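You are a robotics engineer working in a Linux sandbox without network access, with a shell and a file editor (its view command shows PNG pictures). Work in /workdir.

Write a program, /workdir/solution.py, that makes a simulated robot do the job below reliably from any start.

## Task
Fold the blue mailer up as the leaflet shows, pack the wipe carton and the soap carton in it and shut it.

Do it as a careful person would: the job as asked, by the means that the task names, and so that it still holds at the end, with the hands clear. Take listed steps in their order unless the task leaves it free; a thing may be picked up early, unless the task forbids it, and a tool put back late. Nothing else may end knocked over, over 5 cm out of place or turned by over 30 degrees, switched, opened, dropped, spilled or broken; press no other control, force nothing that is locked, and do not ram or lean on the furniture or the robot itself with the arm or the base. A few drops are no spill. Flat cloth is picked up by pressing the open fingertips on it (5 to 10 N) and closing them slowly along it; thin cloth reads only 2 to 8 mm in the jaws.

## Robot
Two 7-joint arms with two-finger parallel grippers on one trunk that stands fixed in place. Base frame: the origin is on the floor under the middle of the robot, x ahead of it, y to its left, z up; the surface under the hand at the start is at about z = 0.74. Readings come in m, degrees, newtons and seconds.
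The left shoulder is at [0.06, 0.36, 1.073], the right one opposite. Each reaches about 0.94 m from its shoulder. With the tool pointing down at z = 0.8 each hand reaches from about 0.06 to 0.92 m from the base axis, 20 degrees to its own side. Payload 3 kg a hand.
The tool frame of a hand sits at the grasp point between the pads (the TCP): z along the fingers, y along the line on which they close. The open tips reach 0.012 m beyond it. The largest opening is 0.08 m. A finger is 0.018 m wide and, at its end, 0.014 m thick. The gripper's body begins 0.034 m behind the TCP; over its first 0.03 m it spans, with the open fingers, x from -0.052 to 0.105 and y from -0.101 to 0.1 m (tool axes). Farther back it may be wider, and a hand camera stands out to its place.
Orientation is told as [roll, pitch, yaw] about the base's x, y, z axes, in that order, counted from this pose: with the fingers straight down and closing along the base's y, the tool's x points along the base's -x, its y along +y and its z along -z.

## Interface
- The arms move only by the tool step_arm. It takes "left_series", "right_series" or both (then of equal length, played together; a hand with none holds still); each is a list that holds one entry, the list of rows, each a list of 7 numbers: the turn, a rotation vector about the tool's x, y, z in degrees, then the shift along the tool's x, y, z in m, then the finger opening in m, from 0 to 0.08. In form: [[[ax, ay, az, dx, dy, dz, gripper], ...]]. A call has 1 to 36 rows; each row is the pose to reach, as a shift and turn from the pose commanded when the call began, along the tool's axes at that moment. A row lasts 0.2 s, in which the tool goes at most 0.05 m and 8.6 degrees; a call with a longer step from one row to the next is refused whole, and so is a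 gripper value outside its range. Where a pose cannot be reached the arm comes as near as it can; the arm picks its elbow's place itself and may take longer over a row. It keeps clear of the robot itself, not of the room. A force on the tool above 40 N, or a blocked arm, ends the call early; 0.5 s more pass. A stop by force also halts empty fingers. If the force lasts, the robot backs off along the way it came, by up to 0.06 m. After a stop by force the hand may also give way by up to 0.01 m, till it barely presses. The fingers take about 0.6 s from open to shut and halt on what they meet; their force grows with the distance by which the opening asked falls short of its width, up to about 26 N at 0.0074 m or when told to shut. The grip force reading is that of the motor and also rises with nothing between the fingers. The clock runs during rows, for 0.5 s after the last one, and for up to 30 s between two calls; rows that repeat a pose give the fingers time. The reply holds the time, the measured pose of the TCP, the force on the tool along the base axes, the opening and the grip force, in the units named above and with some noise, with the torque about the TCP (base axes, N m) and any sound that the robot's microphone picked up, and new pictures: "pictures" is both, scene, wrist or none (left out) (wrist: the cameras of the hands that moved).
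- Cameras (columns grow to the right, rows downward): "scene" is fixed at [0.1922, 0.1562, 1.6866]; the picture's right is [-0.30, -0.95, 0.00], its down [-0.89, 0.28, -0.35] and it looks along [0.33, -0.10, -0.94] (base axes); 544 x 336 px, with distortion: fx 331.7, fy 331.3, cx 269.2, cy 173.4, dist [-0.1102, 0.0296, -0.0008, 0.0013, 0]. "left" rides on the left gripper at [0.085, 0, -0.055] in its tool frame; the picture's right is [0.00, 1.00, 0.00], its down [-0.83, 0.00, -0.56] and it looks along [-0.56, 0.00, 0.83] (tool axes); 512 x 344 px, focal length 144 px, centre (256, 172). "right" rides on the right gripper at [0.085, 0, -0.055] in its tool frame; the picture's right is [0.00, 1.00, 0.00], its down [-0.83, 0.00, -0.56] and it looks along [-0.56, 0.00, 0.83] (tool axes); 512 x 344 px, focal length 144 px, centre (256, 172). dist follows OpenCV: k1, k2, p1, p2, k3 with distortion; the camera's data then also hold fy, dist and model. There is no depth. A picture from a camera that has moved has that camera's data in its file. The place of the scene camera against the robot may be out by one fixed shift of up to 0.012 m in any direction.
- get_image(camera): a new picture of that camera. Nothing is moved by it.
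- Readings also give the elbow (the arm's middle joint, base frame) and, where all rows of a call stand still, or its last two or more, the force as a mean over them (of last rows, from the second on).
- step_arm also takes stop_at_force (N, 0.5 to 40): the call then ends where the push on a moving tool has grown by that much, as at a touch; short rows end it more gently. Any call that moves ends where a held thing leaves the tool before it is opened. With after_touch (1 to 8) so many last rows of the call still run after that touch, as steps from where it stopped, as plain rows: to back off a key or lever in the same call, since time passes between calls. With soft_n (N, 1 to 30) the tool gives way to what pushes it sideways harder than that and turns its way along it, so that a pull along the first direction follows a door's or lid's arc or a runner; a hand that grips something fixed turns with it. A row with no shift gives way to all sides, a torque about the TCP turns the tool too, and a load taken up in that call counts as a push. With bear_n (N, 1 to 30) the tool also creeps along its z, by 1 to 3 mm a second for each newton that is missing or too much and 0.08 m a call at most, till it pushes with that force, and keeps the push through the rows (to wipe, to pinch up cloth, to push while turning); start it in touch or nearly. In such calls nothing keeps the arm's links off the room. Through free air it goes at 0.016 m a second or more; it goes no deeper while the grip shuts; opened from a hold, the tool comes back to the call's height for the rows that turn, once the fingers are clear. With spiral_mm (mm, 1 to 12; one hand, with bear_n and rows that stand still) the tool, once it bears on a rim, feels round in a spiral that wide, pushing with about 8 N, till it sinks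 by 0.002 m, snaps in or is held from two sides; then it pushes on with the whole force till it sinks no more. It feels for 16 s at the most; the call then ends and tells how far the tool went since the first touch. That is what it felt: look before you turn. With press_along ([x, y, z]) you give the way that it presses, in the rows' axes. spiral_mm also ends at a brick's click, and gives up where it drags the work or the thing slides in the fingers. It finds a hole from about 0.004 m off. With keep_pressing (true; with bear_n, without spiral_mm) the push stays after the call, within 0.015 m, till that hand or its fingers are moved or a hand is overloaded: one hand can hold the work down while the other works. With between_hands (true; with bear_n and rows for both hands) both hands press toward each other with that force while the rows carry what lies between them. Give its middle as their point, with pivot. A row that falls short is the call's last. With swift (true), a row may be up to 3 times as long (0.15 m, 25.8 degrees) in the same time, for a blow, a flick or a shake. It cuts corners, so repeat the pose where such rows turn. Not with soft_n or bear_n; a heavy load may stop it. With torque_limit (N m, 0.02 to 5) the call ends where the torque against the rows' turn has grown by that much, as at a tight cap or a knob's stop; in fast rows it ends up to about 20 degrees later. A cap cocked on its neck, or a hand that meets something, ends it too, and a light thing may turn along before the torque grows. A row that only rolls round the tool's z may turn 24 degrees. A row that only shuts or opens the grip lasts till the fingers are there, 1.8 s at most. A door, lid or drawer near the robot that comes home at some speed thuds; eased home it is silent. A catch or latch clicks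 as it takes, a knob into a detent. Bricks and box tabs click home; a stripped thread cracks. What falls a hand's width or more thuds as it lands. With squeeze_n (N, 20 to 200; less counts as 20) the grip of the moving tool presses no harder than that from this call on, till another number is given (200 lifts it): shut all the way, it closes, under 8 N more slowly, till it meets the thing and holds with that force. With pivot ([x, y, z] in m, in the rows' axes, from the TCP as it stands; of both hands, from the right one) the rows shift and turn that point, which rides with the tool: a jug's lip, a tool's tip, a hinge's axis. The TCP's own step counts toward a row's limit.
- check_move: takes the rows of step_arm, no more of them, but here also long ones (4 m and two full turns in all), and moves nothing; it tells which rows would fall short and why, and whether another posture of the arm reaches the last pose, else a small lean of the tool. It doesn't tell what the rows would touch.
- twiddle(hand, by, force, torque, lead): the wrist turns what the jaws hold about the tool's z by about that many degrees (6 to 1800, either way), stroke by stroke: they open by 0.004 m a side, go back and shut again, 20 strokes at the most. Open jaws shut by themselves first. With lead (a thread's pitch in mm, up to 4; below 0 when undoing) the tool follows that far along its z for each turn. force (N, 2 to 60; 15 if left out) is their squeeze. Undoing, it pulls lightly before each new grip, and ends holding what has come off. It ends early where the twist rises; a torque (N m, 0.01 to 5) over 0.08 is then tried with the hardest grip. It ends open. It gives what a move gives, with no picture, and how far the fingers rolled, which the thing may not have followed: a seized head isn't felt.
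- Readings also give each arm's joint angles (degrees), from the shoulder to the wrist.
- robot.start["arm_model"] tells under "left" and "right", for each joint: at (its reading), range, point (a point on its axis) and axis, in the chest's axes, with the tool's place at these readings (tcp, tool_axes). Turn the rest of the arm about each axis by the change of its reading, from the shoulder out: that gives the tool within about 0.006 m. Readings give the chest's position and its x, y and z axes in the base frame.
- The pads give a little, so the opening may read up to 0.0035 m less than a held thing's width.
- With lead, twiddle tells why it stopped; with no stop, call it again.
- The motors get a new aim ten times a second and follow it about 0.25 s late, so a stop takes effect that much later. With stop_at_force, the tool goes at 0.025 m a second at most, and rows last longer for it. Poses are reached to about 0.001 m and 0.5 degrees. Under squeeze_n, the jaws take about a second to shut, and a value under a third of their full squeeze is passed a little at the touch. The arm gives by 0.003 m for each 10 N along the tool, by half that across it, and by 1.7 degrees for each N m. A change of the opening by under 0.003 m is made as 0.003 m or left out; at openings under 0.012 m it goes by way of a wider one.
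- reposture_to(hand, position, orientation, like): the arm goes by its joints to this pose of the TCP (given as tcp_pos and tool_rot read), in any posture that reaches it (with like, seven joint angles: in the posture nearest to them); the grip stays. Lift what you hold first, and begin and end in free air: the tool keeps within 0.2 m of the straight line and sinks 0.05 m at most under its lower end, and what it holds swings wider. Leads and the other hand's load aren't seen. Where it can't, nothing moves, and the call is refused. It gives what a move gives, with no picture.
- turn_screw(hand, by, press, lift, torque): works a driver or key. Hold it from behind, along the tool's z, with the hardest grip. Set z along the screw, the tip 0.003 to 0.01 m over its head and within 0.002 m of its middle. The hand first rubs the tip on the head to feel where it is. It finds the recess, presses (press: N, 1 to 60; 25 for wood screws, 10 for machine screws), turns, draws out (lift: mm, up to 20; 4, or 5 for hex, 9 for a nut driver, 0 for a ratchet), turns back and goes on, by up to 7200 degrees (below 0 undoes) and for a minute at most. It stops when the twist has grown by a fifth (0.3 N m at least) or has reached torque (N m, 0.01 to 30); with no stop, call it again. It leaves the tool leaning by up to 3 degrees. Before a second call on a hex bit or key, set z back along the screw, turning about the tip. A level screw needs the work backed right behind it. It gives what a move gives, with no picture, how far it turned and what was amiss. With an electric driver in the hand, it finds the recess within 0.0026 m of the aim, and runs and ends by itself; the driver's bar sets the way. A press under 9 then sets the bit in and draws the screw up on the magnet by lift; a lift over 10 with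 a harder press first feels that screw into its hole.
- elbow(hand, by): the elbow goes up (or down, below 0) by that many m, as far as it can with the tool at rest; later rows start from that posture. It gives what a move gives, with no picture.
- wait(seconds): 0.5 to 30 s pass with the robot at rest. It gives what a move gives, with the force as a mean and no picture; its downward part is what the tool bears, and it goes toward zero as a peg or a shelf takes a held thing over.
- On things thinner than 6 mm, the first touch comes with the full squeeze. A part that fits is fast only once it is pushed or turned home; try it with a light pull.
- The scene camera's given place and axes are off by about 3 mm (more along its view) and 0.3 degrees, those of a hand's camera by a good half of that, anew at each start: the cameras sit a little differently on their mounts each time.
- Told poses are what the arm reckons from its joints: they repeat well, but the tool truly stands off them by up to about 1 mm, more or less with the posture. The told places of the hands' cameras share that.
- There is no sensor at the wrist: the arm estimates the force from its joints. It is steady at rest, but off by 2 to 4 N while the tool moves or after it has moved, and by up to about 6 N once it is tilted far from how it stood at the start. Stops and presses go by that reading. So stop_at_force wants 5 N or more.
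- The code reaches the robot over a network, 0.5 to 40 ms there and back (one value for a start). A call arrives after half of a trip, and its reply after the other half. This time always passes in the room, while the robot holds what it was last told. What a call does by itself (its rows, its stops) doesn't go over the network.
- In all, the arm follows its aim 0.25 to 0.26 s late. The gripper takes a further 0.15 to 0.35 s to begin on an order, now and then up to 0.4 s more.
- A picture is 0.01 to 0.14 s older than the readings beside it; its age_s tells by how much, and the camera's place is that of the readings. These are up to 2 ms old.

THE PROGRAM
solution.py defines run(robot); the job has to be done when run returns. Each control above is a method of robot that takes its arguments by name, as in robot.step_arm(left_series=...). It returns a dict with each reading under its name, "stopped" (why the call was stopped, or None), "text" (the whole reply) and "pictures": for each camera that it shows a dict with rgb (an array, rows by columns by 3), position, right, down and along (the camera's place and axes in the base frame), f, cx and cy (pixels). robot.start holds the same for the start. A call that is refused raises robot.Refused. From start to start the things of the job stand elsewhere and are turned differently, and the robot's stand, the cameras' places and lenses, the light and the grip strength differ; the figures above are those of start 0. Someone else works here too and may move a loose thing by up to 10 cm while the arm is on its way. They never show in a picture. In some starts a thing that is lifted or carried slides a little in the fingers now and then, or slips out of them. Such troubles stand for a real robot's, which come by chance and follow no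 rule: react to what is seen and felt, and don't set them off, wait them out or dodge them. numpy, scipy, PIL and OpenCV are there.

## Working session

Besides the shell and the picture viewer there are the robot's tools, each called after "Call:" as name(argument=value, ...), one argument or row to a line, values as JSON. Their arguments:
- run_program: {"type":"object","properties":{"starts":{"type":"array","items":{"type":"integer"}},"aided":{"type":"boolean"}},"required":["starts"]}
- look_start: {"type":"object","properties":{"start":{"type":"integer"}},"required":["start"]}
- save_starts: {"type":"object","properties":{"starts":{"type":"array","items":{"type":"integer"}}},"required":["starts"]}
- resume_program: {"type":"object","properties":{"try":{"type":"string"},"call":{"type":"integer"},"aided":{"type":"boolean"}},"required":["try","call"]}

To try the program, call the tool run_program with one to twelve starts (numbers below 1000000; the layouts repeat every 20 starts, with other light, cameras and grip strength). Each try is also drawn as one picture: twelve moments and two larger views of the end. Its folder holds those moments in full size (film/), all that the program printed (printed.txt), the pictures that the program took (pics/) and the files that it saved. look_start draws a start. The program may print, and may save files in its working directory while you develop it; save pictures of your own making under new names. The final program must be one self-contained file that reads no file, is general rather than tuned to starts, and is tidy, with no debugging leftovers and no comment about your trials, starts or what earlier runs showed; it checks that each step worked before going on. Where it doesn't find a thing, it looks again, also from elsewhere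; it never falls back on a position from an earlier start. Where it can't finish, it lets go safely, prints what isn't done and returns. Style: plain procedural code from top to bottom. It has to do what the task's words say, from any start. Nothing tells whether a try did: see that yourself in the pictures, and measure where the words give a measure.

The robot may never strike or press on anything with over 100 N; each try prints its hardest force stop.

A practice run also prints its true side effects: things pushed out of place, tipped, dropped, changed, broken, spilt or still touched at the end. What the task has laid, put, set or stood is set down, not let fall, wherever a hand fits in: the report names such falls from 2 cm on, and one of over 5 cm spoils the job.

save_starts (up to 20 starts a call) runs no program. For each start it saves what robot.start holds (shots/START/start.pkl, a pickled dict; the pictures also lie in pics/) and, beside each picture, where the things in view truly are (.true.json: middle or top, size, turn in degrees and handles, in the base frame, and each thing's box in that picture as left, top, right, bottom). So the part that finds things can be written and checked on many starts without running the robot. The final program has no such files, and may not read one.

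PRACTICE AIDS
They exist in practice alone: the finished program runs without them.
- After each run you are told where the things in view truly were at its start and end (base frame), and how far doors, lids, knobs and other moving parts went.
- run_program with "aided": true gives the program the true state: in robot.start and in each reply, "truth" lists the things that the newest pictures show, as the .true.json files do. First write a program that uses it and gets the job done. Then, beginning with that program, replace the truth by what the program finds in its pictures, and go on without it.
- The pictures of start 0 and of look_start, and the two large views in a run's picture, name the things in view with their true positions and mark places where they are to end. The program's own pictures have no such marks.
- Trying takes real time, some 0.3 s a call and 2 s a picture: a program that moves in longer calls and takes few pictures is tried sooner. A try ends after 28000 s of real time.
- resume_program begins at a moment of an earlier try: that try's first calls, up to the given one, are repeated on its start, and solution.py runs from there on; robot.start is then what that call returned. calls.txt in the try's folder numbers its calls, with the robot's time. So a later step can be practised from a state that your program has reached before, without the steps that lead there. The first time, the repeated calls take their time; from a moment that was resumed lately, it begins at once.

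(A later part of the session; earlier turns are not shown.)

Call:
run_program(
  starts=[300,301,302,303,304,305,306,307,308,309,310,311],
  aided=true,
)

```text
start 300: the program ran to its end; ended at 834 s after 380 calls; force stops 0; side effects: none; picture: runs/074_start300/film.png
truly, at the start (base frame, m): blue mailer middle [0.433, 0.153, 0.741], turned -115.0 degrees; wipe carton middle [0.698, 0.298, 0.749], turned -179.0 degrees; blue mailer inside top [0.437, 0.152, 0.743], turned -115.0 degrees; soap carton middle [0.604, -0.175, 0.749], turned -128.0 degrees; blue mailer right lid wing middle [0.558, -0.031, 0.741], turned to 0.0 degrees (shut 90.0, open 0.0); blue mailer left front ear middle [0.401, 0.31, 0.741], turned to -0.0 degrees (shut 90.0, open 0.0); blue mailer left wall top middle [0.504, 0.308, 0.741], turned to 0.0 degrees (shut 90.0, open 0.0); blue mailer left outer wall middle [0.489, 0.276, 0.741], turned to 0.0 degrees (shut 90.0, open 0.0); blue mailer left inner wall middle [0.518, 0.339, 0.741], turned to 0.0 degrees (shut 90.0, open 0.0); blue mailer right back ear middle [0.465, -0.003, 0.741], turned to 0.0 degrees (shut 90.0, open 0.0); blue mailer tuck flap middle [0.687, 0.036, 0.741], turned to -0.0 degrees (shut 90.0, open 0.0); blue mailer front wall middle [0.346, 0.193, 0.741], turned to 0.0 degrees (shut 90.0, open 0.0); blue mailer lid middle [0.605, 0.074, 0.741], turned to -0.0 degrees (shut 90.0, open 0.0); yellow t-shirt middle [0.571, 0.499, 0.772], its own corners (two of the hem, then the upper outer ends) [[0.492, 0.495, 0.741], [0.564, 0.503, 0.741], [0.62, 0.401, 0.741], [0.516, 0.576, 0.741]], the middle of its top edge [0.655, 0.477, 0.745], 20% lying open; blue mailer left back ear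 middle [0.572, 0.231, 0.741], turned to 0.0 degrees (shut 90.0, open 0.0); blue mailer right inner wall middle [0.348, -0.032, 0.741], turned to 0.0 degrees (shut 90.0, open 0.0)
truly, at the end (base frame, m): blue mailer right wall top middle [0.426, -0.1, 0.805], turned to 89.0 degrees (shut 90.0, open 0.0); blue mailer left wall top middle [0.425, 0.1, 0.805], turned to 89.1 degrees (shut 90.0, open 0.0); blue mailer right outer wall middle [0.426, -0.104, 0.773], turned to 89.6 degrees (shut 90.0, open 0.0); blue mailer left outer wall middle [0.425, 0.103, 0.773], turned to 89.6 degrees (shut 90.0, open 0.0); blue mailer right inner wall middle [0.426, -0.096, 0.774], turned to 90.3 degrees (shut 90.0, open 0.0); blue mailer left lid wing middle [0.425, 0.092, 0.779], turned to 89.6 degrees (shut 90.0, open 0.0); blue mailer left inner wall middle [0.425, 0.096, 0.774], turned to 90.3 degrees (shut 90.0, open 0.0); blue mailer lid middle [0.426, 0.0, 0.802], turned to 90.9 degrees (shut 90.0, open 0.0); blue mailer front wall middle [0.361, 0.0, 0.773], turned to 89.2 degrees (shut 90.0, open 0.0); blue mailer back wall middle [0.489, 0.0, 0.773], turned to 91.2 degrees (shut 90.0, open 0.0); yellow t-shirt middle [0.571, 0.499, 0.772], its own corners (two of the hem, then the upper outer ends) [[0.492, 0.495, 0.741], [0.564, 0.503, 0.741], [0.62, 0.401, 0.741], [0.516, 0.576, 0.741]], the middle of its top edge [0.655, 0.477, 0.745], 20% lying open
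truly, parts that move: blue mailer right lid wing turns from 90 (shut) to 0 (open) degrees: 0 at the start, 0 to 154.3 on the way, 89.7 at the end; blue mailer left front ear turns from 90 (shut) to 0 (open) degrees: -0 at the start, -12.8 to 145 on the way, 89.6 at the end; blue mailer left wall top turns from 90 (shut) to 0 (open) degrees: 0 at the start, -0.3 to 98.6 on the way, 89.1 at the end; blue mailer left outer wall turns from 90 (shut) to 0 (open) degrees: 0 at the start, 0 to 90.4 on the way, 89.6 at the end; blue mailer left inner wall turns from 90 (shut) to 0 (open) degrees: 0 at the start, 0 to 109.8 on the way, 90.3 at the end; blue mailer right back ear turns from 90 (shut) to 0 (open) degrees: 0 at the start, -3.1 to 143.8 on the way, 89.6 at the end; blue mailer tuck flap turns from 90 (shut) to 0 (open) degrees: -0 at the start, -0 to 154.9 on the way, 90.2 at the end; blue mailer front wall turns from 90 (shut) to 0 (open) degrees: 0 at the start, 0 to 142.3 on the way, 89.2 at the end
slid -3.5 slid 0.5 The mailer is folded, packed and shut.
lid 90.9 90.9

start 301: the program ran to its end; ended at 818 s after 402 calls; force stops 0; side effects: none; picture: runs/074_start301/film.png
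truly, at the start (base frame, m): blue mailer middle [0.437, -0.04, 0.741], turned -78.0 degrees; wipe carton middle [0.692, 0.226, 0.749], turned 105.0 degrees; blue mailer inside top [0.441, -0.039, 0.743], turned -78.0 degrees; soap carton middle [0.655, -0.265, 0.749], turned 4.0 degrees; yellow t-shirt middle [0.571, 0.4, 0.772], its own corners (two of the hem, then the upper outer ends) [[0.492, 0.395, 0.741], [0.564, 0.404, 0.741], [0.62, 0.301, 0.741], [0.516, 0.476, 0.741]], the middle of its top edge [0.655, 0.377, 0.745], 20% lying open; blue mailer right back ear middle [0.556, -0.147, 0.741], turned to 0.0 degrees (shut 90.0, open 0.0); blue mailer right lid wing middle [0.647, -0.114, 0.741], turned to 0.0 degrees (shut 90.0, open 0.0); blue mailer right inner wall middle [0.479, -0.24, 0.741], turned to 0.0 degrees (shut 90.0, open 0.0); blue mailer right wall top middle [0.472, -0.206, 0.741], turned to 0.0 degrees (shut 90.0, open 0.0); blue mailer right outer wall middle [0.465, -0.172, 0.741], turned to 0.0 degrees (shut 90.0, open 0.0); blue mailer left lid wing middle [0.6, 0.112, 0.741], turned to 0.0 degrees (shut 90.0, open 0.0); blue mailer left back ear middle [0.503, 0.105, 0.741], turned to 0.0 degrees (shut 90.0, open 0.0); mailer leaflet middle [0.881, -0.04, 0.873], turned -91.0 degrees; blue mailer lid middle [0.622, -0.001, 0.741], turned to -0.0 degrees (shut 90.0, open 0.0); blue mailer back wall middle [0.531, -0.02, 0.741], turned to -0.0 degrees (shut 90.0, open 0.0); blue mailer right front ear middle [0.371, -0.185, 0.741], turned to -0.0 degrees (shut 90.0, open 0.0)
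truly, at the end (base frame, m): blue mailer right wall top middle [0.426, -0.102, 0.805], turned to 87.5 degrees (shut 90.0, open 0.0); blue mailer left wall top middle [0.425, 0.098, 0.805], turned to 89.6 degrees (shut 90.0, open 0.0); blue mailer right outer wall middle [0.426, -0.105, 0.773], turned to 89.6 degrees (shut 90.0, open 0.0); blue mailer left outer wall middle [0.425, 0.102, 0.773], turned to 89.6 degrees (shut 90.0, open 0.0); blue mailer right inner wall middle [0.426, -0.098, 0.774], turned to 91.9 degrees (shut 90.0, open 0.0); blue mailer left inner wall middle [0.425, 0.095, 0.774], turned to 89.8 degrees (shut 90.0, open 0.0); yellow t-shirt middle [0.571, 0.4, 0.772], its own corners (two of the hem, then the upper outer ends) [[0.492, 0.395, 0.741], [0.564, 0.404, 0.741], [0.62, 0.301, 0.741], [0.516, 0.476, 0.741]], the middle of its top edge [0.655, 0.377, 0.745], 20% lying open; blue mailer lid middle [0.426, -0.002, 0.802], turned to 90.9 degrees (shut 90.0, open 0.0); blue mailer back wall middle [0.489, -0.001, 0.773], turned to 91.2 degrees (shut 90.0, open 0.0); blue mailer front wall middle [0.361, -0.002, 0.773], turned to 89.3 degrees (shut 90.0, open 0.0)
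truly, parts that move: blue mailer right back ear turns from 90 (shut) to 0 (open) degrees: 0 at the start, -1.2 to 145 on the way, 89.6 at the end; blue mailer right lid wing turns from 90 (shut) to 0 (open) degrees: 0 at the start, 0 to 155.8 on the way, 90.5 at the end; blue mailer right inner wall turns from 90 (shut) to 0 (open) degrees: 0 at the start, 0 to 111.3 on the way, 91.9 at the end; blue mailer right wall top turns from 90 (shut) to 0 (open) degrees: 0 at the start, -0.4 to 95.8 on the way, 87.5 at the end; blue mailer right outer wall turns from 90 (shut) to 0 (open) degrees: 0 at the start, 0 to 90.5 on the way, 89.6 at the end; blue mailer left lid wing turns from 90 (shut) to 0 (open) degrees: 0 at the start, 0 to 154.1 on the way, 89.5 at the end; blue mailer left back ear turns from 90 (shut) to 0 (open) degrees: 0 at the start, -3.2 to 143.4 on the way, 89.6 at the end; blue mailer lid turns from 90 (shut) to 0 (open) degrees: -0 at the start, -3.5 to 90.9 on the way, 90.9 at the end
slid -1.0  !233 stopped in row 10 (left hand): the held thing left the tool
Trying to pack the wipe carton: stopped in row 10 (left hand): the held thing left the tool; the commanded pose is now the measured one
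slid 0.5 slid 1.0 The mailer is folded, packed and shut.
lid 90.9 90.9

start 302: the program ran to its end; ended at 905 s after 414 calls; force stops 0; side effects: none; picture: runs/074_start302/film.png
truly, at the start (base frame, m): blue mailer middle [0.413, 0.049, 0.741], turned -89.0 degrees; wipe carton middle [0.625, 0.256, 0.749], turned 4.0 degrees; blue mailer inside top [0.417, 0.049, 0.743], turned -89.0 degrees; soap carton middle [0.554, -0.228, 0.749], turned -51.0 degrees; blue mailer left inner wall middle [0.411, 0.253, 0.741], turned to 0.0 degrees (shut 90.0, open 0.0); blue mailer left wall top middle [0.412, 0.219, 0.741], turned to 0.0 degrees (shut 90.0, open 0.0); blue mailer left outer wall middle [0.412, 0.184, 0.741], turned to 0.0 degrees (shut 90.0, open 0.0); blue mailer left back ear middle [0.506, 0.178, 0.741], turned to 0.0 degrees (shut 90.0, open 0.0); blue mailer right lid wing middle [0.605, -0.065, 0.741], turned to 0.0 degrees (shut 90.0, open 0.0); blue mailer right back ear middle [0.509, -0.079, 0.741], turned to 0.0 degrees (shut 90.0, open 0.0); yellow t-shirt middle [0.521, 0.449, 0.772], its own corners (two of the hem, then the upper outer ends) [[0.442, 0.445, 0.741], [0.514, 0.453, 0.741], [0.57, 0.351, 0.741], [0.466, 0.526, 0.741]], the middle of its top edge [0.605, 0.427, 0.745], 20% lying open; blue mailer right inner wall middle [0.415, -0.155, 0.741], turned to 0.0 degrees (shut 90.0, open 0.0); blue mailer left front ear middle [0.318, 0.176, 0.741], turned to -0.0 degrees (shut 90.0, open 0.0); blue mailer left lid wing middle [0.603, 0.166, 0.741], turned to 0.0 degrees (shut 90.0, open 0.0); blue mailer right wall top middle [0.415, -0.121, 0.741], turned to 0.0 degrees (shut 90.0, open 0.0); blue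 mailer right outer wall middle [0.414, -0.086, 0.741], turned to 0.0 degrees (shut 90.0, open 0.0)
truly, at the end (base frame, m): blue mailer right wall top middle [0.428, -0.101, 0.805], turned to 88.4 degrees (shut 90.0, open 0.0); blue mailer left wall top middle [0.426, 0.099, 0.805], turned to 90.0 degrees (shut 90.0, open 0.0); blue mailer right outer wall middle [0.428, -0.105, 0.773], turned to 89.6 degrees (shut 90.0, open 0.0); blue mailer left outer wall middle [0.426, 0.102, 0.773], turned to 89.6 degrees (shut 90.0, open 0.0); blue mailer right inner wall middle [0.428, -0.098, 0.774], turned to 91.0 degrees (shut 90.0, open 0.0); blue mailer left inner wall middle [0.426, 0.095, 0.773], turned to 89.3 degrees (shut 90.0, open 0.0); yellow t-shirt middle [0.521, 0.449, 0.772], its own corners (two of the hem, then the upper outer ends) [[0.442, 0.445, 0.741], [0.514, 0.453, 0.741], [0.57, 0.351, 0.741], [0.466, 0.526, 0.741]], the middle of its top edge [0.605, 0.427, 0.745], 20% lying open; blue mailer lid middle [0.427, -0.001, 0.802], turned to 90.9 degrees (shut 90.0, open 0.0); blue mailer front wall middle [0.362, -0.002, 0.773], turned to 89.2 degrees (shut 90.0, open 0.0); blue mailer back wall middle [0.49, 0.0, 0.773], turned to 91.2 degrees (shut 90.0, open 0.0)
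truly, parts that move: blue mailer left inner wall turns from 90 (shut) to 0 (open) degrees: 0 at the start, 0 to 104.5 on the way, 89.3 at the end; blue mailer left wall top turns from 90 (shut) to 0 (open) degrees: 0 at the start, -0.3 to 98.1 on the way, 90 at the end; blue mailer left outer wall turns from 90 (shut) to 0 (open) degrees: 0 at the start, 0 to 90.1 on the way, 89.6 at the end; blue mailer left back ear turns from 90 (shut) to 0 (open) degrees: 0 at the start, -3 to 143.9 on the way, 89.6 at the end; blue mailer right lid wing turns from 90 (shut) to 0 (open) degrees: 0 at the start, 0 to 154.3 on the way, 89.7 at the end; blue mailer right back ear turns from 90 (shut) to 0 (open) degrees: 0 at the start, -1.2 to 144.4 on the way, 89.6 at the end; blue mailer right inner wall turns from 90 (shut) to 0 (open) degrees: 0 at the start, 0 to 110 on the way, 91 at the end; blue mailer left front ear turns from 90 (shut) to 0 (open) degrees: -0 at the start, -15.8 to 143.1 on the way, 89.6 at the end
slid 2.0 slid 1.5 The mailer is folded, packed and shut.
lid 90.9 90.9

start 303: the program ran to its end; ended at 869 s after 397 calls; force stops 0; side effects: none; picture: runs/074_start303/film.png
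truly, at the start (base frame, m): blue mailer middle [0.379, -0.013, 0.741], turned -94.0 degrees; wipe carton middle [0.594, 0.216, 0.749], turned -157.0 degrees; blue mailer inside top [0.383, -0.013, 0.743], turned -94.0 degrees; soap carton middle [0.636, -0.252, 0.749], turned 11.0 degrees; blue mailer right lid wing middle [0.562, -0.14, 0.741], turned to 0.0 degrees (shut 90.0, open 0.0); yellow t-shirt middle [0.521, 0.4, 0.772], its own corners (two of the hem, then the upper outer ends) [[0.442, 0.395, 0.741], [0.514, 0.404, 0.741], [0.57, 0.301, 0.741], [0.466, 0.476, 0.741]], the middle of its top edge [0.605, 0.377, 0.745], 20% lying open; blue mailer right back ear middle [0.465, -0.147, 0.741], turned to 0.0 degrees (shut 90.0, open 0.0); blue mailer left lid wing middle [0.577, 0.09, 0.741], turned to 0.0 degrees (shut 90.0, open 0.0); blue mailer left back ear middle [0.481, 0.11, 0.741], turned to 0.0 degrees (shut 90.0, open 0.0); blue mailer tuck flap middle [0.658, -0.03, 0.741], turned to -0.0 degrees (shut 90.0, open 0.0); mailer leaflet middle [0.829, -0.037, 0.873], turned -90.0 degrees; blue mailer lid middle [0.568, -0.025, 0.741], turned to -0.0 degrees (shut 90.0, open 0.0); blue mailer left inner wall middle [0.392, 0.191, 0.741], turned to 0.0 degrees (shut 90.0, open 0.0); blue mailer left wall top middle [0.39, 0.157, 0.741], turned to 0.0 degrees (shut 90.0, open 0.0); blue mailer right inner wall middle [0.366, -0.217, 0.741], turned to 0.0 degrees (shut 90.0, open 0.0); blue mailer right wall top middle [0.369, -0.183, 0.741], turned to 0.0 degrees (shut 90.0, open 0.0)
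truly, at the end (base frame, m): blue mailer right wall top middle [0.432, -0.101, 0.805], turned to 87.5 degrees (shut 90.0, open 0.0); blue mailer left wall top middle [0.427, 0.1, 0.805], turned to 89.5 degrees (shut 90.0, open 0.0); blue mailer right outer wall middle [0.432, -0.104, 0.773], turned to 89.6 degrees (shut 90.0, open 0.0); blue mailer left outer wall middle [0.427, 0.103, 0.773], turned to 89.6 degrees (shut 90.0, open 0.0); blue mailer right inner wall middle [0.432, -0.097, 0.774], turned to 91.8 degrees (shut 90.0, open 0.0); blue mailer left inner wall middle [0.427, 0.096, 0.774], turned to 89.8 degrees (shut 90.0, open 0.0); yellow t-shirt middle [0.521, 0.4, 0.772], its own corners (two of the hem, then the upper outer ends) [[0.442, 0.395, 0.741], [0.514, 0.404, 0.741], [0.57, 0.301, 0.741], [0.466, 0.476, 0.741]], the middle of its top edge [0.605, 0.377, 0.745], 20% lying open; blue mailer lid middle [0.43, 0.0, 0.802], turned to 90.9 degrees (shut 90.0, open 0.0); blue mailer front wall middle [0.365, -0.002, 0.773], turned to 89.2 degrees (shut 90.0, open 0.0); blue mailer back wall middle [0.493, 0.001, 0.773], turned to 91.2 degrees (shut 90.0, open 0.0); folded yellow t-shirt middle [0.548, 0.661, 0.771], turned -89.0 degrees
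truly, parts that move: blue mailer right lid wing turns from 90 (shut) to 0 (open) degrees: 0 at the start, 0 to 153.6 on the way, 89.1 at the end; blue mailer right back ear turns from 90 (shut) to 0 (open) degrees: 0 at the start, -1.2 to 144 on the way, 89.6 at the end; blue mailer left lid wing turns from 90 (shut) to 0 (open) degrees: 0 at the start, 0 to 155.5 on the way, 90.3 at the end; blue mailer left back ear turns from 90 (shut) to 0 (open) degrees: 0 at the start, -2.9 to 144.3 on the way, 89.6 at the end; blue mailer tuck flap turns from 90 (shut) to 0 (open) degrees: -0 at the start, -0.4 to 155.3 on the way, 90.5 at the end; blue mailer lid turns from 90 (shut) to 0 (open) degrees: -0 at the start, -3.5 to 90.9 on the way, 90.9 at the end; blue mailer left inner wall turns from 90 (shut) to 0 (open) degrees: 0 at the start, 0 to 106.8 on the way, 89.8 at the end; blue mailer left wall top turns from 90 (shut) to 0 (open) degrees: 0 at the start, -0.3 to 98.5 on the way, 89.5 at the end
slid 0.5 slid 2.5 The mailer is folded, packed and shut.
lid 90.9 90.9

start 304: the program ran to its end; ended at 832 s after 402 calls; force stops 0; side effects: none; picture: runs/074_start304/film.png
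truly, at the start (base frame, m): blue mailer middle [0.432, -0.017, 0.741], turned -80.0 degrees; wipe carton middle [0.589, 0.221, 0.749], turned -157.0 degrees; blue mailer inside top [0.436, -0.016, 0.743], turned -80.0 degrees; soap carton middle [0.623, -0.259, 0.749], turned -78.0 degrees; blue mailer left back ear middle [0.502, 0.126, 0.741], turned to 0.0 degrees (shut 90.0, open 0.0); blue mailer left lid wing middle [0.6, 0.13, 0.741], turned to 0.0 degrees (shut 90.0, open 0.0); blue mailer left wall top middle [0.402, 0.15, 0.741], turned to 0.0 degrees (shut 90.0, open 0.0); blue mailer left inner wall middle [0.396, 0.184, 0.741], turned to 0.0 degrees (shut 90.0, open 0.0); blue mailer left outer wall middle [0.409, 0.116, 0.741], turned to 0.0 degrees (shut 90.0, open 0.0); blue mailer back wall middle [0.526, 0.0, 0.741], turned to -0.0 degrees (shut 90.0, open 0.0); blue mailer lid middle [0.619, 0.016, 0.741], turned to -0.0 degrees (shut 90.0, open 0.0); blue mailer right inner wall middle [0.468, -0.218, 0.741], turned to 0.0 degrees (shut 90.0, open 0.0); yellow t-shirt middle [0.571, 0.4, 0.772], its own corners (two of the hem, then the upper outer ends) [[0.492, 0.395, 0.741], [0.564, 0.404, 0.741], [0.62, 0.301, 0.741], [0.516, 0.476, 0.741]], the middle of its top edge [0.655, 0.377, 0.745], 20% lying open; blue mailer right wall top middle [0.462, -0.184, 0.741], turned to 0.0 degrees (shut 90.0, open 0.0); blue mailer right back ear middle [0.548, -0.127, 0.741], turned to 0.0 degrees (shut 90.0, open 0.0); blue mailer right outer wall middle [0.456, -0.15, 0.741], turned to 0.0 degrees (shut 90.0, open 0.0)
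truly, at the end (base frame, m): blue mailer right wall top middle [0.429, -0.1, 0.805], turned to 88.6 degrees (shut 90.0, open 0.0); blue mailer left wall top middle [0.427, 0.101, 0.805], turned to 89.0 degrees (shut 90.0, open 0.0); blue mailer right outer wall middle [0.429, -0.103, 0.773], turned to 89.6 degrees (shut 90.0, open 0.0); blue mailer left outer wall middle [0.427, 0.104, 0.773], turned to 89.6 degrees (shut 90.0, open 0.0); blue mailer right inner wall middle [0.429, -0.096, 0.774], turned to 90.7 degrees (shut 90.0, open 0.0); blue mailer right lid wing middle [0.429, -0.091, 0.779], turned to 90.4 degrees (shut 90.0, open 0.0); blue mailer left inner wall middle [0.427, 0.097, 0.774], turned to 90.4 degrees (shut 90.0, open 0.0); yellow t-shirt middle [0.571, 0.4, 0.772], its own corners (two of the hem, then the upper outer ends) [[0.492, 0.395, 0.741], [0.564, 0.404, 0.741], [0.62, 0.301, 0.741], [0.516, 0.476, 0.741]], the middle of its top edge [0.655, 0.377, 0.745], 20% lying open; blue mailer lid middle [0.428, 0.001, 0.802], turned to 90.9 degrees (shut 90.0, open 0.0); blue mailer tuck flap middle [0.367, 0.0, 0.772], turned to 89.7 degrees (shut 90.0, open 0.0); blue mailer front wall middle [0.363, 0.0, 0.773], turned to 89.2 degrees (shut 90.0, open 0.0); blue mailer back wall middle [0.491, 0.001, 0.773], turned to 91.2 degrees (shut 90.0, open 0.0)
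truly, parts that move: blue mailer left back ear turns from 90 (shut) to 0 (open) degrees: 0 at the start, -3.1 to 144.8 on the way, 89.6 at the end; blue mailer left lid wing turns from 90 (shut) to 0 (open) degrees: 0 at the start, 0 to 154.7 on the way, 89.9 at the end; blue mailer left wall top turns from 90 (shut) to 0 (open) degrees: 0 at the start, -0.3 to 98 on the way, 89 at the end; blue mailer left inner wall turns from 90 (shut) to 0 (open) degrees: 0 at the start, 0 to 109.9 on the way, 90.4 at the end; blue mailer left outer wall turns from 90 (shut) to 0 (open) degrees: 0 at the start, 0 to 90.4 on the way, 89.6 at the end; blue mailer back wall turns from 90 (shut) to 0 (open) degrees: -0 at the start, -0 to 136.7 on the way, 91.2 at the end; blue mailer lid turns from 90 (shut) to 0 (open) degrees: -0 at the start, -3.6 to 90.9 on the way, 90.9 at the end; blue mailer right inner wall turns from 90 (shut) to 0 (open) degrees: 0 at the start, 0 to 109.5 on the way, 90.7 at the end
slid 1.5 slid 1.0 The mailer is folded, packed and shut.
lid 90.9 90.9

start 305: the program ran to its end; ended at 816 s after 395 calls; force stops 0; side effects: none; picture: runs/074_start305/film.png
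truly, at the start (base frame, m): blue mailer middle [0.448, 0.064, 0.741], turned -94.0 degrees; wipe carton middle [0.628, 0.271, 0.749], turned -6.0 degrees; blue mailer inside top [0.452, 0.063, 0.743], turned -94.0 degrees; soap carton middle [0.682, -0.211, 0.749], turned -59.0 degrees; blue mailer left inner wall middle [0.461, 0.267, 0.741], turned to 0.0 degrees (shut 90.0, open 0.0); yellow t-shirt middle [0.571, 0.45, 0.772], its own corners (two of the hem, then the upper outer ends) [[0.492, 0.445, 0.741], [0.564, 0.454, 0.741], [0.62, 0.351, 0.741], [0.516, 0.526, 0.741]], the middle of its top edge [0.655, 0.427, 0.745], 20% lying open; blue mailer left wall top middle [0.459, 0.233, 0.741], turned to 0.0 degrees (shut 90.0, open 0.0); blue mailer left outer wall middle [0.457, 0.198, 0.741], turned to 0.0 degrees (shut 90.0, open 0.0); blue mailer right lid wing middle [0.63, -0.064, 0.741], turned to 0.0 degrees (shut 90.0, open 0.0); blue mailer left back ear middle [0.55, 0.186, 0.741], turned to 0.0 degrees (shut 90.0, open 0.0); blue mailer left front ear middle [0.362, 0.198, 0.741], turned to -0.0 degrees (shut 90.0, open 0.0); blue mailer right back ear middle [0.533, -0.071, 0.741], turned to 0.0 degrees (shut 90.0, open 0.0); mailer leaflet middle [0.883, 0.004, 0.873], turned -88.0 degrees; blue mailer left lid wing middle [0.646, 0.166, 0.741], turned to 0.0 degrees (shut 90.0, open 0.0); blue mailer right inner wall middle [0.434, -0.14, 0.741], turned to 0.0 degrees (shut 90.0, open 0.0); blue mailer right wall top middle [0.436, -0.106, 0.741], turned to 0.0 degrees (shut 90.0, open 0.0)
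truly, at the end (base frame, m): blue mailer left wall top middle [0.424, 0.101, 0.805], turned to 89.7 degrees (shut 90.0, open 0.0); blue mailer right wall top middle [0.428, -0.099, 0.805], turned to 87.8 degrees (shut 90.0, open 0.0); blue mailer left outer wall middle [0.424, 0.105, 0.773], turned to 89.6 degrees (shut 90.0, open 0.0); blue mailer right outer wall middle [0.428, -0.102, 0.773], turned to 89.6 degrees (shut 90.0, open 0.0); blue mailer left inner wall middle [0.424, 0.098, 0.774], turned to 89.7 degrees (shut 90.0, open 0.0); blue mailer right inner wall middle [0.428, -0.095, 0.774], turned to 91.5 degrees (shut 90.0, open 0.0); blue mailer lid middle [0.426, 0.001, 0.802], turned to 90.9 degrees (shut 90.0, open 0.0); yellow t-shirt middle [0.571, 0.45, 0.772], its own corners (two of the hem, then the upper outer ends) [[0.492, 0.445, 0.741], [0.564, 0.454, 0.741], [0.62, 0.351, 0.741], [0.516, 0.526, 0.741]], the middle of its top edge [0.655, 0.427, 0.745], 20% lying open; blue mailer back wall middle [0.489, 0.003, 0.773], turned to 91.2 degrees (shut 90.0, open 0.0); blue mailer front wall middle [0.361, 0.0, 0.773], turned to 89.2 degrees (shut 90.0, open 0.0)
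truly, parts that move: blue mailer left inner wall turns from 90 (shut) to 0 (open) degrees: 0 at the start, 0 to 106.8 on the way, 89.7 at the end; blue mailer left wall top turns from 90 (shut) to 0 (open) degrees: 0 at the start, -0.3 to 98 on the way, 89.7 at the end; blue mailer left outer wall turns from 90 (shut) to 0 (open) degrees: 0 at the start, 0 to 90 on the way, 89.6 at the end; blue mailer right lid wing turns from 90 (shut) to 0 (open) degrees: 0 at the start, 0 to 154.2 on the way, 89.6 at the end; blue mailer left back ear turns from 90 (shut) to 0 (open) degrees: 0 at the start, -3.3 to 143.2 on the way, 89.6 at the end; blue mailer left front ear turns from 90 (shut) to 0 (open) degrees: -0 at the start, -15.7 to 144.6 on the way, 89.6 at the end; blue mailer right back ear turns from 90 (shut) to 0 (open) degrees: 0 at the start, -1.2 to 142.9 on the way, 89.6 at the end; blue mailer left lid wing turns from 90 (shut) to 0 (open) degrees: 0 at the start, 0 to 156.1 on the way, 90.7 at the end
slid 0.0 slid 1.0 The mailer is folded, packed and shut.
lid 90.9 90.9

start 306: the program ran to its end; ended at 811 s after 376 calls; force stops 0; side effects: none; picture: runs/074_start306/film.png
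truly, at the start (base frame, m): blue mailer middle [0.433, 0.148, 0.741], turned -119.0 degrees; wipe carton middle [0.678, 0.304, 0.749], turned -16.0 degrees; blue mailer inside top [0.436, 0.146, 0.743], turned -119.0 degrees; soap carton middle [0.684, -0.187, 0.749], turned 9.0 degrees; blue mailer left front ear middle [0.414, 0.306, 0.741], turned to -0.0 degrees (shut 90.0, open 0.0); blue mailer left inner wall middle [0.533, 0.326, 0.741], turned to 0.0 degrees (shut 90.0, open 0.0); yellow t-shirt middle [0.571, 0.499, 0.772], its own corners (two of the hem, then the upper outer ends) [[0.492, 0.495, 0.741], [0.564, 0.503, 0.741], [0.62, 0.401, 0.741], [0.516, 0.576, 0.741]], the middle of its top edge [0.655, 0.477, 0.745], 20% lying open; blue mailer left wall top middle [0.516, 0.296, 0.741], turned to 0.0 degrees (shut 90.0, open 0.0); blue mailer left outer wall middle [0.499, 0.266, 0.741], turned to 0.0 degrees (shut 90.0, open 0.0); blue mailer right lid wing middle [0.543, -0.046, 0.741], turned to 0.0 degrees (shut 90.0, open 0.0); blue mailer left back ear middle [0.578, 0.214, 0.741], turned to 0.0 degrees (shut 90.0, open 0.0); blue mailer tuck flap middle [0.677, 0.011, 0.741], turned to -0.0 degrees (shut 90.0, open 0.0); blue mailer front wall middle [0.35, 0.195, 0.741], turned to 0.0 degrees (shut 90.0, open 0.0); blue mailer lid middle [0.598, 0.055, 0.741], turned to -0.0 degrees (shut 90.0, open 0.0); blue mailer right back ear middle [0.452, -0.01, 0.741], turned to 0.0 degrees (shut 90.0, open 0.0); blue mailer back wall middle [0.516, 0.101, 0.741], turned to -0.0 degrees (shut 90.0, open 0.0)
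truly, at the end (base frame, m): blue mailer right wall top middle [0.429, -0.101, 0.805], turned to 86.1 degrees (shut 90.0, open 0.0); blue mailer left wall top middle [0.426, 0.1, 0.805], turned to 89.0 degrees (shut 90.0, open 0.0); blue mailer right outer wall middle [0.429, -0.104, 0.773], turned to 89.6 degrees (shut 90.0, open 0.0); blue mailer left outer wall middle [0.426, 0.103, 0.773], turned to 89.6 degrees (shut 90.0, open 0.0); blue mailer right inner wall middle [0.429, -0.097, 0.774], turned to 93.2 degrees (shut 90.0, open 0.0); blue mailer left inner wall middle [0.426, 0.096, 0.774], turned to 90.4 degrees (shut 90.0, open 0.0); blue mailer lid middle [0.428, 0.0, 0.802], turned to 90.9 degrees (shut 90.0, open 0.0); blue mailer front wall middle [0.363, -0.001, 0.773], turned to 89.2 degrees (shut 90.0, open 0.0); yellow t-shirt middle [0.571, 0.499, 0.772], its own corners (two of the hem, then the upper outer ends) [[0.492, 0.495, 0.741], [0.564, 0.503, 0.741], [0.62, 0.401, 0.741], [0.516, 0.576, 0.741]], the middle of its top edge [0.655, 0.477, 0.745], 20% lying open
truly, parts that move: blue mailer left front ear turns from 90 (shut) to 0 (open) degrees: -0 at the start, -10.7 to 143.1 on the way, 89.6 at the end; blue mailer left inner wall turns from 90 (shut) to 0 (open) degrees: 0 at the start, 0 to 110.5 on the way, 90.4 at the end; blue mailer left wall top turns from 90 (shut) to 0 (open) degrees: 0 at the start, -0.4 to 98 on the way, 89 at the end; blue mailer left outer wall turns from 90 (shut) to 0 (open) degrees: 0 at the start, 0 to 90 on the way, 89.6 at the end; blue mailer right lid wing turns from 90 (shut) to 0 (open) degrees: 0 at the start, 0 to 154.9 on the way, 90.2 at the end; blue mailer left back ear turns from 90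 (shut) to 0 (open) degrees: 0 at the start, -1.1 to 143.1 on the way, 89.6 at the end; blue mailer tuck flap turns from 90 (shut) to 0 (open) degrees: -0 at the start, -0.6 to 154.8 on the way, 88 at the end; blue mailer front wall turns from 90 (shut) to 0 (open) degrees: 0 at the start, 0 to 141.3 on the way, 89.2 at the end
slid 0.0 slid 1.5 The mailer is folded, packed and shut.
lid 90.9 90.9

start 307: the program ran to its end; ended at 787 s after 349 calls; force stops 0; side effects: none; picture: runs/074_start307/film.png
truly, at the start (base frame, m): blue mailer middle [0.411, 0.022, 0.741], turned -90.0 degrees; wipe carton middle [0.592, 0.223, 0.749], turned -19.0 degrees; blue mailer inside top [0.415, 0.022, 0.743], turned -90.0 degrees; soap carton middle [0.639, -0.241, 0.749], turned 6.0 degrees; blue mailer right back ear middle [0.505, -0.106, 0.741], turned to 0.0 degrees (shut 90.0, open 0.0); blue mailer right lid wing middle [0.602, -0.093, 0.741], turned to 0.0 degrees (shut 90.0, open 0.0); blue mailer right inner wall middle [0.411, -0.182, 0.741], turned to 0.0 degrees (shut 90.0, open 0.0); blue mailer right wall top middle [0.411, -0.148, 0.741], turned to 0.0 degrees (shut 90.0, open 0.0); blue mailer right outer wall middle [0.411, -0.113, 0.741], turned to 0.0 degrees (shut 90.0, open 0.0); blue mailer lid middle [0.601, 0.022, 0.741], turned to 0.0 degrees (shut 90.0, open 0.0); blue mailer back wall middle [0.507, 0.022, 0.741], turned to -0.0 degrees (shut 90.0, open 0.0); yellow t-shirt middle [0.521, 0.4, 0.772], its own corners (two of the hem, then the upper outer ends) [[0.442, 0.395, 0.741], [0.514, 0.404, 0.741], [0.57, 0.301, 0.741], [0.466, 0.476, 0.741]], the middle of its top edge [0.605, 0.377, 0.745], 20% lying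 open; mailer leaflet middle [0.832, -0.052, 0.873], turned -91.0 degrees; blue mailer left inner wall middle [0.411, 0.226, 0.741], turned to 0.0 degrees (shut 90.0, open 0.0); blue mailer left wall top middle [0.411, 0.192, 0.741], turned to 0.0 degrees (shut 90.0, open 0.0); blue mailer tuck flap middle [0.691, 0.022, 0.741], turned to -0.0 degrees (shut 90.0, open 0.0)
truly, at the end (base frame, m): blue mailer right wall top middle [0.433, -0.114, 0.805], turned to 88.3 degrees (shut 90.0, open 0.0); blue mailer left wall top middle [0.432, 0.086, 0.805], turned to 89.4 degrees (shut 90.0, open 0.0); blue mailer right outer wall middle [0.433, -0.118, 0.773], turned to 89.6 degrees (shut 90.0, open 0.0); blue mailer left outer wall middle [0.432, 0.089, 0.773], turned to 89.6 degrees (shut 90.0, open 0.0); blue mailer right inner wall middle [0.433, -0.111, 0.774], turned to 91.1 degrees (shut 90.0, open 0.0); blue mailer right lid wing middle [0.433, -0.106, 0.779], turned to 90.0 degrees (shut 90.0, open 0.0); blue mailer left inner wall middle [0.432, 0.082, 0.774], turned to 90.0 degrees (shut 90.0, open 0.0); yellow t-shirt middle [0.521, 0.4, 0.772], its own corners (two of the hem, then the upper outer ends) [[0.442, 0.395, 0.741], [0.514, 0.404, 0.741], [0.57, 0.301, 0.741], [0.466, 0.476, 0.741]], the middle of its top edge [0.605, 0.377, 0.745], 20% lying open; blue mailer lid middle [0.433, -0.014, 0.802], turned to 90.9 degrees (shut 90.0, open 0.0); blue mailer front wall middle [0.368, -0.015, 0.773], turned to 89.3 degrees (shut 90.0, open 0.0)
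truly, parts that move: blue mailer right back ear turns from 90 (shut) to 0 (open) degrees: 0 at the start, -1.2 to 143.5 on the way, 89.6 at the end; blue mailer right lid wing turns from 90 (shut) to 0 (open) degrees: 0 at the start, 0 to 154.8 on the way, 90 at the end; blue mailer right inner wall turns from 90 (shut) to 0 (open) degrees: 0 at the start, 0 to 107.1 on the way, 91.1 at the end; blue mailer right wall top turns from 90 (shut) to 0 (open) degrees: 0 at the start, -0.3 to 95.2 on the way, 88.3 at the end; blue mailer right outer wall turns from 90 (shut) to 0 (open) degrees: 0 at the start, 0 to 90.4 on the way, 89.6 at the end; blue mailer lid turns from 90 (shut) to 0 (open) degrees: 0 at the start, -3.4 to 90.9 on the way, 90.9 at the end; blue mailer back wall turns from 90 (shut) to 0 (open) degrees: -0 at the start, -0 to 136.7 on the way, 91.2 at the end; blue mailer left inner wall turns from 90 (shut) to 0 (open) degrees: 0 at the start, 0 to 108.1 on the way, 90 at the end
slid 0.5 slid 0.0 The mailer is folded, packed and shut.
lid 90.9 90.9

start 308: the program ran to its end; ended at 807 s after 362 calls; force stops 0; side effects: none; picture: runs/074_start308/film.png
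truly, at the start (base frame, m): blue mailer middle [0.384, -0.018, 0.741], turned -110.0 degrees; wipe carton middle [0.623, 0.216, 0.749], turned 16.0 degrees; blue mailer inside top [0.387, -0.019, 0.743], turned -110.0 degrees; soap carton middle [0.57, -0.274, 0.749], turned 134.0 degrees; yellow t-shirt middle [0.521, 0.4, 0.772], its own corners (two of the hem, then the upper outer ends) [[0.442, 0.395, 0.741], [0.514, 0.404, 0.741], [0.57, 0.301, 0.741], [0.466, 0.476, 0.741]], the middle of its top edge [0.605, 0.377, 0.745], 20% lying open; blue mailer left inner wall middle [0.453, 0.174, 0.741], turned to 0.0 degrees (shut 90.0, open 0.0); blue mailer left back ear middle [0.516, 0.071, 0.741], turned to 0.0 degrees (shut 90.0, open 0.0); blue mailer left wall top middle [0.442, 0.142, 0.741], turned to 0.0 degrees (shut 90.0, open 0.0); blue mailer left lid wing middle [0.602, 0.026, 0.741], turned to 0.0 degrees (shut 90.0, open 0.0); blue mailer right lid wing middle [0.523, -0.192, 0.741], turned to 0.0 degrees (shut 90.0, open 0.0); blue mailer tuck flap middle [0.646, -0.113, 0.742], turned to -0.0 degrees (shut 90.0, open 0.0); blue mailer left outer wall middle [0.43, 0.109, 0.741], turned to 0.0 degrees (shut 90.0, open 0.0); mailer leaflet middle [0.836, -0.04, 0.873], turned -90.0 degrees; blue mailer lid middle [0.562, -0.083, 0.741], turned to 0.0 degrees (shut 90.0, open 0.0); blue mailer right back ear middle [0.428, -0.171, 0.741], turned to 0.0 degrees (shut 90.0, open 0.0); blue mailer left front ear middle [0.339, 0.135, 0.741], turned to -0.0 degrees (shut 90.0, open 0.0)
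truly, at the end (base frame, m): blue mailer right wall top middle [0.436, -0.12, 0.805], turned to 87.8 degrees (shut 90.0, open 0.0); blue mailer left wall top middle [0.441, 0.08, 0.805], turned to 88.4 degrees (shut 90.0, open 0.0); blue mailer right outer wall middle [0.436, -0.123, 0.773], turned to 89.6 degrees (shut 90.0, open 0.0); blue mailer left outer wall middle [0.441, 0.084, 0.773], turned to 89.6 degrees (shut 90.0, open 0.0); blue mailer right inner wall middle [0.436, -0.116, 0.774], turned to 91.5 degrees (shut 90.0, open 0.0); blue mailer left lid wing middle [0.44, 0.072, 0.779], turned to 89.8 degrees (shut 90.0, open 0.0); blue mailer left inner wall middle [0.44, 0.077, 0.774], turned to 90.9 degrees (shut 90.0, open 0.0); yellow t-shirt middle [0.521, 0.4, 0.772], its own corners (two of the hem, then the upper outer ends) [[0.442, 0.395, 0.741], [0.514, 0.404, 0.741], [0.57, 0.301, 0.741], [0.466, 0.476, 0.741]], the middle of its top edge [0.605, 0.377, 0.745], 20% lying open; blue mailer lid middle [0.439, -0.02, 0.802], turned to 90.9 degrees (shut 90.0, open 0.0); blue mailer front wall middle [0.374, -0.018, 0.773], turned to 89.3 degrees (shut 90.0, open 0.0); blue mailer back wall middle [0.502, -0.021, 0.773], turned to 91.1 degrees (shut 90.0, open 0.0)
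truly, parts that move: blue mailer left inner wall turns from 90 (shut) to 0 (open) degrees: 0 at the start, 0 to 109.4 on the way, 90.9 at the end; blue mailer left back ear turns from 90 (shut) to 0 (open) degrees: 0 at the start, -3.1 to 143.3 on the way, 89.6 at the end; blue mailer left wall top turns from 90 (shut) to 0 (open) degrees: 0 at the start, -0.3 to 98.1 on the way, 88.4 at the end; blue mailer left lid wing turns from 90 (shut) to 0 (open) degrees: 0 at the start, 0 to 154.6 on the way, 89.8 at the end; blue mailer right lid wing turns from 90 (shut) to 0 (open) degrees: 0 at the start, 0 to 154 on the way, 89.4 at the end; blue mailer tuck flap turns from 90 (shut) to 0 (open) degrees: -0 at the start, -0.6 to 154.5 on the way, 90.7 at the end; blue mailer left outer wall turns from 90 (shut) to 0 (open) degrees: 0 at the start, 0 to 90.4 on the way, 89.6 at the end; blue mailer lid turns from 90 (shut) to 0 (open) degrees: 0 at the start, -3.2 to 91 on the way, 90.9 at the end
slid 0.0 slid 0.0 The mailer is folded, packed and shut.
lid 90.9 90.9

start 309: the program ran to its end; ended at 721 s after 355 calls; force stops 2, the hardest at 48 N; side effects: none; picture: runs/074_start309/film.png
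truly, at the start (base frame, m): blue mailer middle [0.39, 0.02, 0.741], turned -96.0 degrees; wipe carton middle [0.553, 0.263, 0.749], turned 18.0 degrees; blue mailer inside top [0.394, 0.019, 0.743], turned -96.0 degrees; soap carton middle [0.586, -0.223, 0.749], turned 156.0 degrees; blue mailer right back ear middle [0.469, -0.119, 0.741], turned to 0.0 degrees (shut 90.0, open 0.0); blue mailer right lid wing middle [0.566, -0.117, 0.741], turned to 0.0 degrees (shut 90.0, open 0.0); yellow t-shirt middle [0.521, 0.45, 0.772], its own corners (two of the hem, then the upper outer ends) [[0.442, 0.445, 0.741], [0.514, 0.454, 0.741], [0.57, 0.351, 0.741], [0.466, 0.526, 0.741]], the middle of its top edge [0.605, 0.427, 0.745], 20% lying open; blue mailer right wall top middle [0.371, -0.149, 0.741], turned to 0.0 degrees (shut 90.0, open 0.0); blue mailer right inner wall middle [0.367, -0.183, 0.741], turned to 0.0 degrees (shut 90.0, open 0.0); blue mailer right outer wall middle [0.375, -0.115, 0.741], turned to 0.0 degrees (shut 90.0, open 0.0); blue mailer lid middle [0.578, -0.002, 0.741], turned to -0.0 degrees (shut 90.0, open 0.0); blue mailer back wall middle [0.485, 0.009, 0.741], turned to -0.0 degrees (shut 90.0, open 0.0); blue mailer left inner wall middle [0.413, 0.222, 0.741], turned to 0.0 degrees (shut 90.0, open 0.0); blue mailer left back ear middle [0.498, 0.137, 0.741], turned to 0.0 degrees (shut 90.0, open 0.0); blue mailer left wall top middle [0.409, 0.188, 0.741], turned to 0.0 degrees (shut 90.0, open 0.0); blue mailer tuck flap middle [0.668, -0.012, 0.741], turned to -0.0 degrees (shut 90.0, open 0.0)
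truly, at the end (base frame, m): blue mailer middle [0.582, 0.02, 0.741], turned 9.0 degrees; wipe carton middle [0.574, 0.017, 0.752], turned 102.0 degrees; blue mailer inside top [0.581, 0.024, 0.743], turned 9.0 degrees; soap carton middle [0.635, 0.043, 0.752], turned -62.0 degrees; mailer leaflet middle [0.847, 0.024, 0.873], turned -88.0 degrees; blue mailer left lid wing middle [0.457, 0.068, 0.868], turned to -0.0 degrees (shut 90.0, open 0.0); blue mailer right lid wing middle [0.685, 0.105, 0.868], turned to 0.8 degrees (shut 90.0, open 0.0); blue mailer tuck flap middle [0.571, 0.09, 0.957], turned to -0.3 degrees (shut 90.0, open 0.0); blue mailer right wall top middle [0.681, 0.037, 0.805], turned to 87.8 degrees (shut 90.0, open 0.0); blue mailer left wall top middle [0.483, 0.004, 0.805], turned to 88.6 degrees (shut 90.0, open 0.0); blue mailer right outer wall middle [0.684, 0.037, 0.773], turned to 89.6 degrees (shut 90.0, open 0.0); blue mailer lid middle [0.571, 0.087, 0.867], turned to -1.2 degrees (shut 90.0, open 0.0); blue mailer right inner wall middle [0.677, 0.036, 0.774], turned to 91.5 degrees (shut 90.0, open 0.0); blue mailer left outer wall middle [0.48, 0.003, 0.773], turned to 89.6 degrees (shut 90.0, open 0.0); blue mailer left inner wall middle [0.487, 0.005, 0.774], turned to 90.8 degrees (shut 90.0, open 0.0); blue mailer front wall middle [0.592, -0.042, 0.773], turned to 90.9 degrees (shut 90.0, open 0.0)
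truly, parts that move: blue mailer right back ear turns from 90 (shut) to 0 (open) degrees: 0 at the start, -1.2 to 143.4 on the way, 89.6 at the end; blue mailer right lid wing turns from 90 (shut) to 0 (open) degrees: 0 at the start, 0 to 5.5 on the way, 0.8 at the end; blue mailer right wall top turns from 90 (shut) to 0 (open) degrees: 0 at the start, -0.4 to 96 on the way, 87.8 at the end; blue mailer right inner wall turns from 90 (shut) to 0 (open) degrees: 0 at the start, 0 to 111.5 on the way, 91.5 at the end; blue mailer right outer wall turns from 90 (shut) to 0 (open) degrees: 0 at the start, 0 to 90.5 on the way, 89.6 at the end; blue mailer lid turns from 90 (shut) to 0 (open) degrees: -0 at the start, -5.8 to 12.7 on the way, -1.2 at the end; blue mailer back wall turns from 90 (shut) to 0 (open) degrees: -0 at the start, -0 to 136.7 on the way, 89.1 at the end; blue mailer left inner wall turns from 90 (shut) to 0 (open) degrees: 0 at the start, 0 to 110.6 on the way, 90.8 at the end
 right hand out of reach, approached as far as the arm can: row 1 (row 1: the arm is stretched; short by 0.038 m and 8.0 degrees)
 !321 left hand out of reach, approached as far as the arm can: row 4 (row 4: the arm would meet the other arm; short by 0.039 m and 0.0
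Trying to bend the tuck flap: the left arm does not get there
 !323 left hand out of reach, approached as far as the arm can: row 1 (row 1: the arm would meet the other arm; short by 0.023 m and 0.0
 !324 right hand out of reach, approached as far as the arm can: row 1 (row 1: the arm would meet the other arm; short by 0.017 m and 0.
 !325 left hand out of reach, approached as far as the arm can: row 1 (row 1: the arm would meet the other arm; short by 0.01 m and 1.0 
 !329 right hand out of reach, approached as far as the arm can: row 1 (row 1: the arm is stretched; short by 0.038 m and 8.0 degrees)
 !332 left hand out of reach, approached as far as the arm can: row 2 (row 2: the arm would meet the other arm; short by 0.008 m and 1.0
Trying to bend the tuck flap: the left arm does not get there
 !334 left hand out of reach, approached as far as the arm can: row 2 (row 2: the arm would meet the other arm; short by 0.026 m and 0.0
 !335 right hand out of reach, approached as far as the arm can: row 1 (row 1: the arm would meet the other arm; short by 0.02 m and 0.0
 !336 right hand out of reach, approached as far as the arm can: row 1 (row 1: the arm is stretched; short by 0.035 m and 4.0 degrees)
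 !340 right hand out of reach, approached as far as the arm can: row 1 (row 1: the arm is stretched; short by 0.026 m and 5.0 degrees)
 !343 left hand out of reach, approached as far as the arm can: row 2 (row 2: the arm would meet the other arm; short by 0.03 m and 0.0 
Trying to bend the tuck flap: the left arm does not get there
 !345 left hand out of reach, approached as far as the arm can: row 1 (row 1: the arm would meet the other arm; short by 0.024 m and 0.0
 !346 right hand out of reach, approached as far as the arm can: row 1 (row 1: the arm would meet the other arm; short by 0.009 m and 0.
 !347 right hand out of reach, approached as far as the arm can: row 1 (row 1: the arm is stretched; short by 0.032 m and 4.0 degrees)
 !351 right hand out of reach, approached as far as the arm can: row 1 (row 1: the arm is stretched; short by 0.029 m and 5.0 degrees)
Stopped: it did not work in five tries. Not done: bend the tuck flap, bend the left wing, bend the right wing, shut the lid.
lid -1.2 -1.2

start 310: the program ran to its end; ended at 815 s after 381 calls; force stops 0; side effects: none; picture: runs/074_start310/film.png
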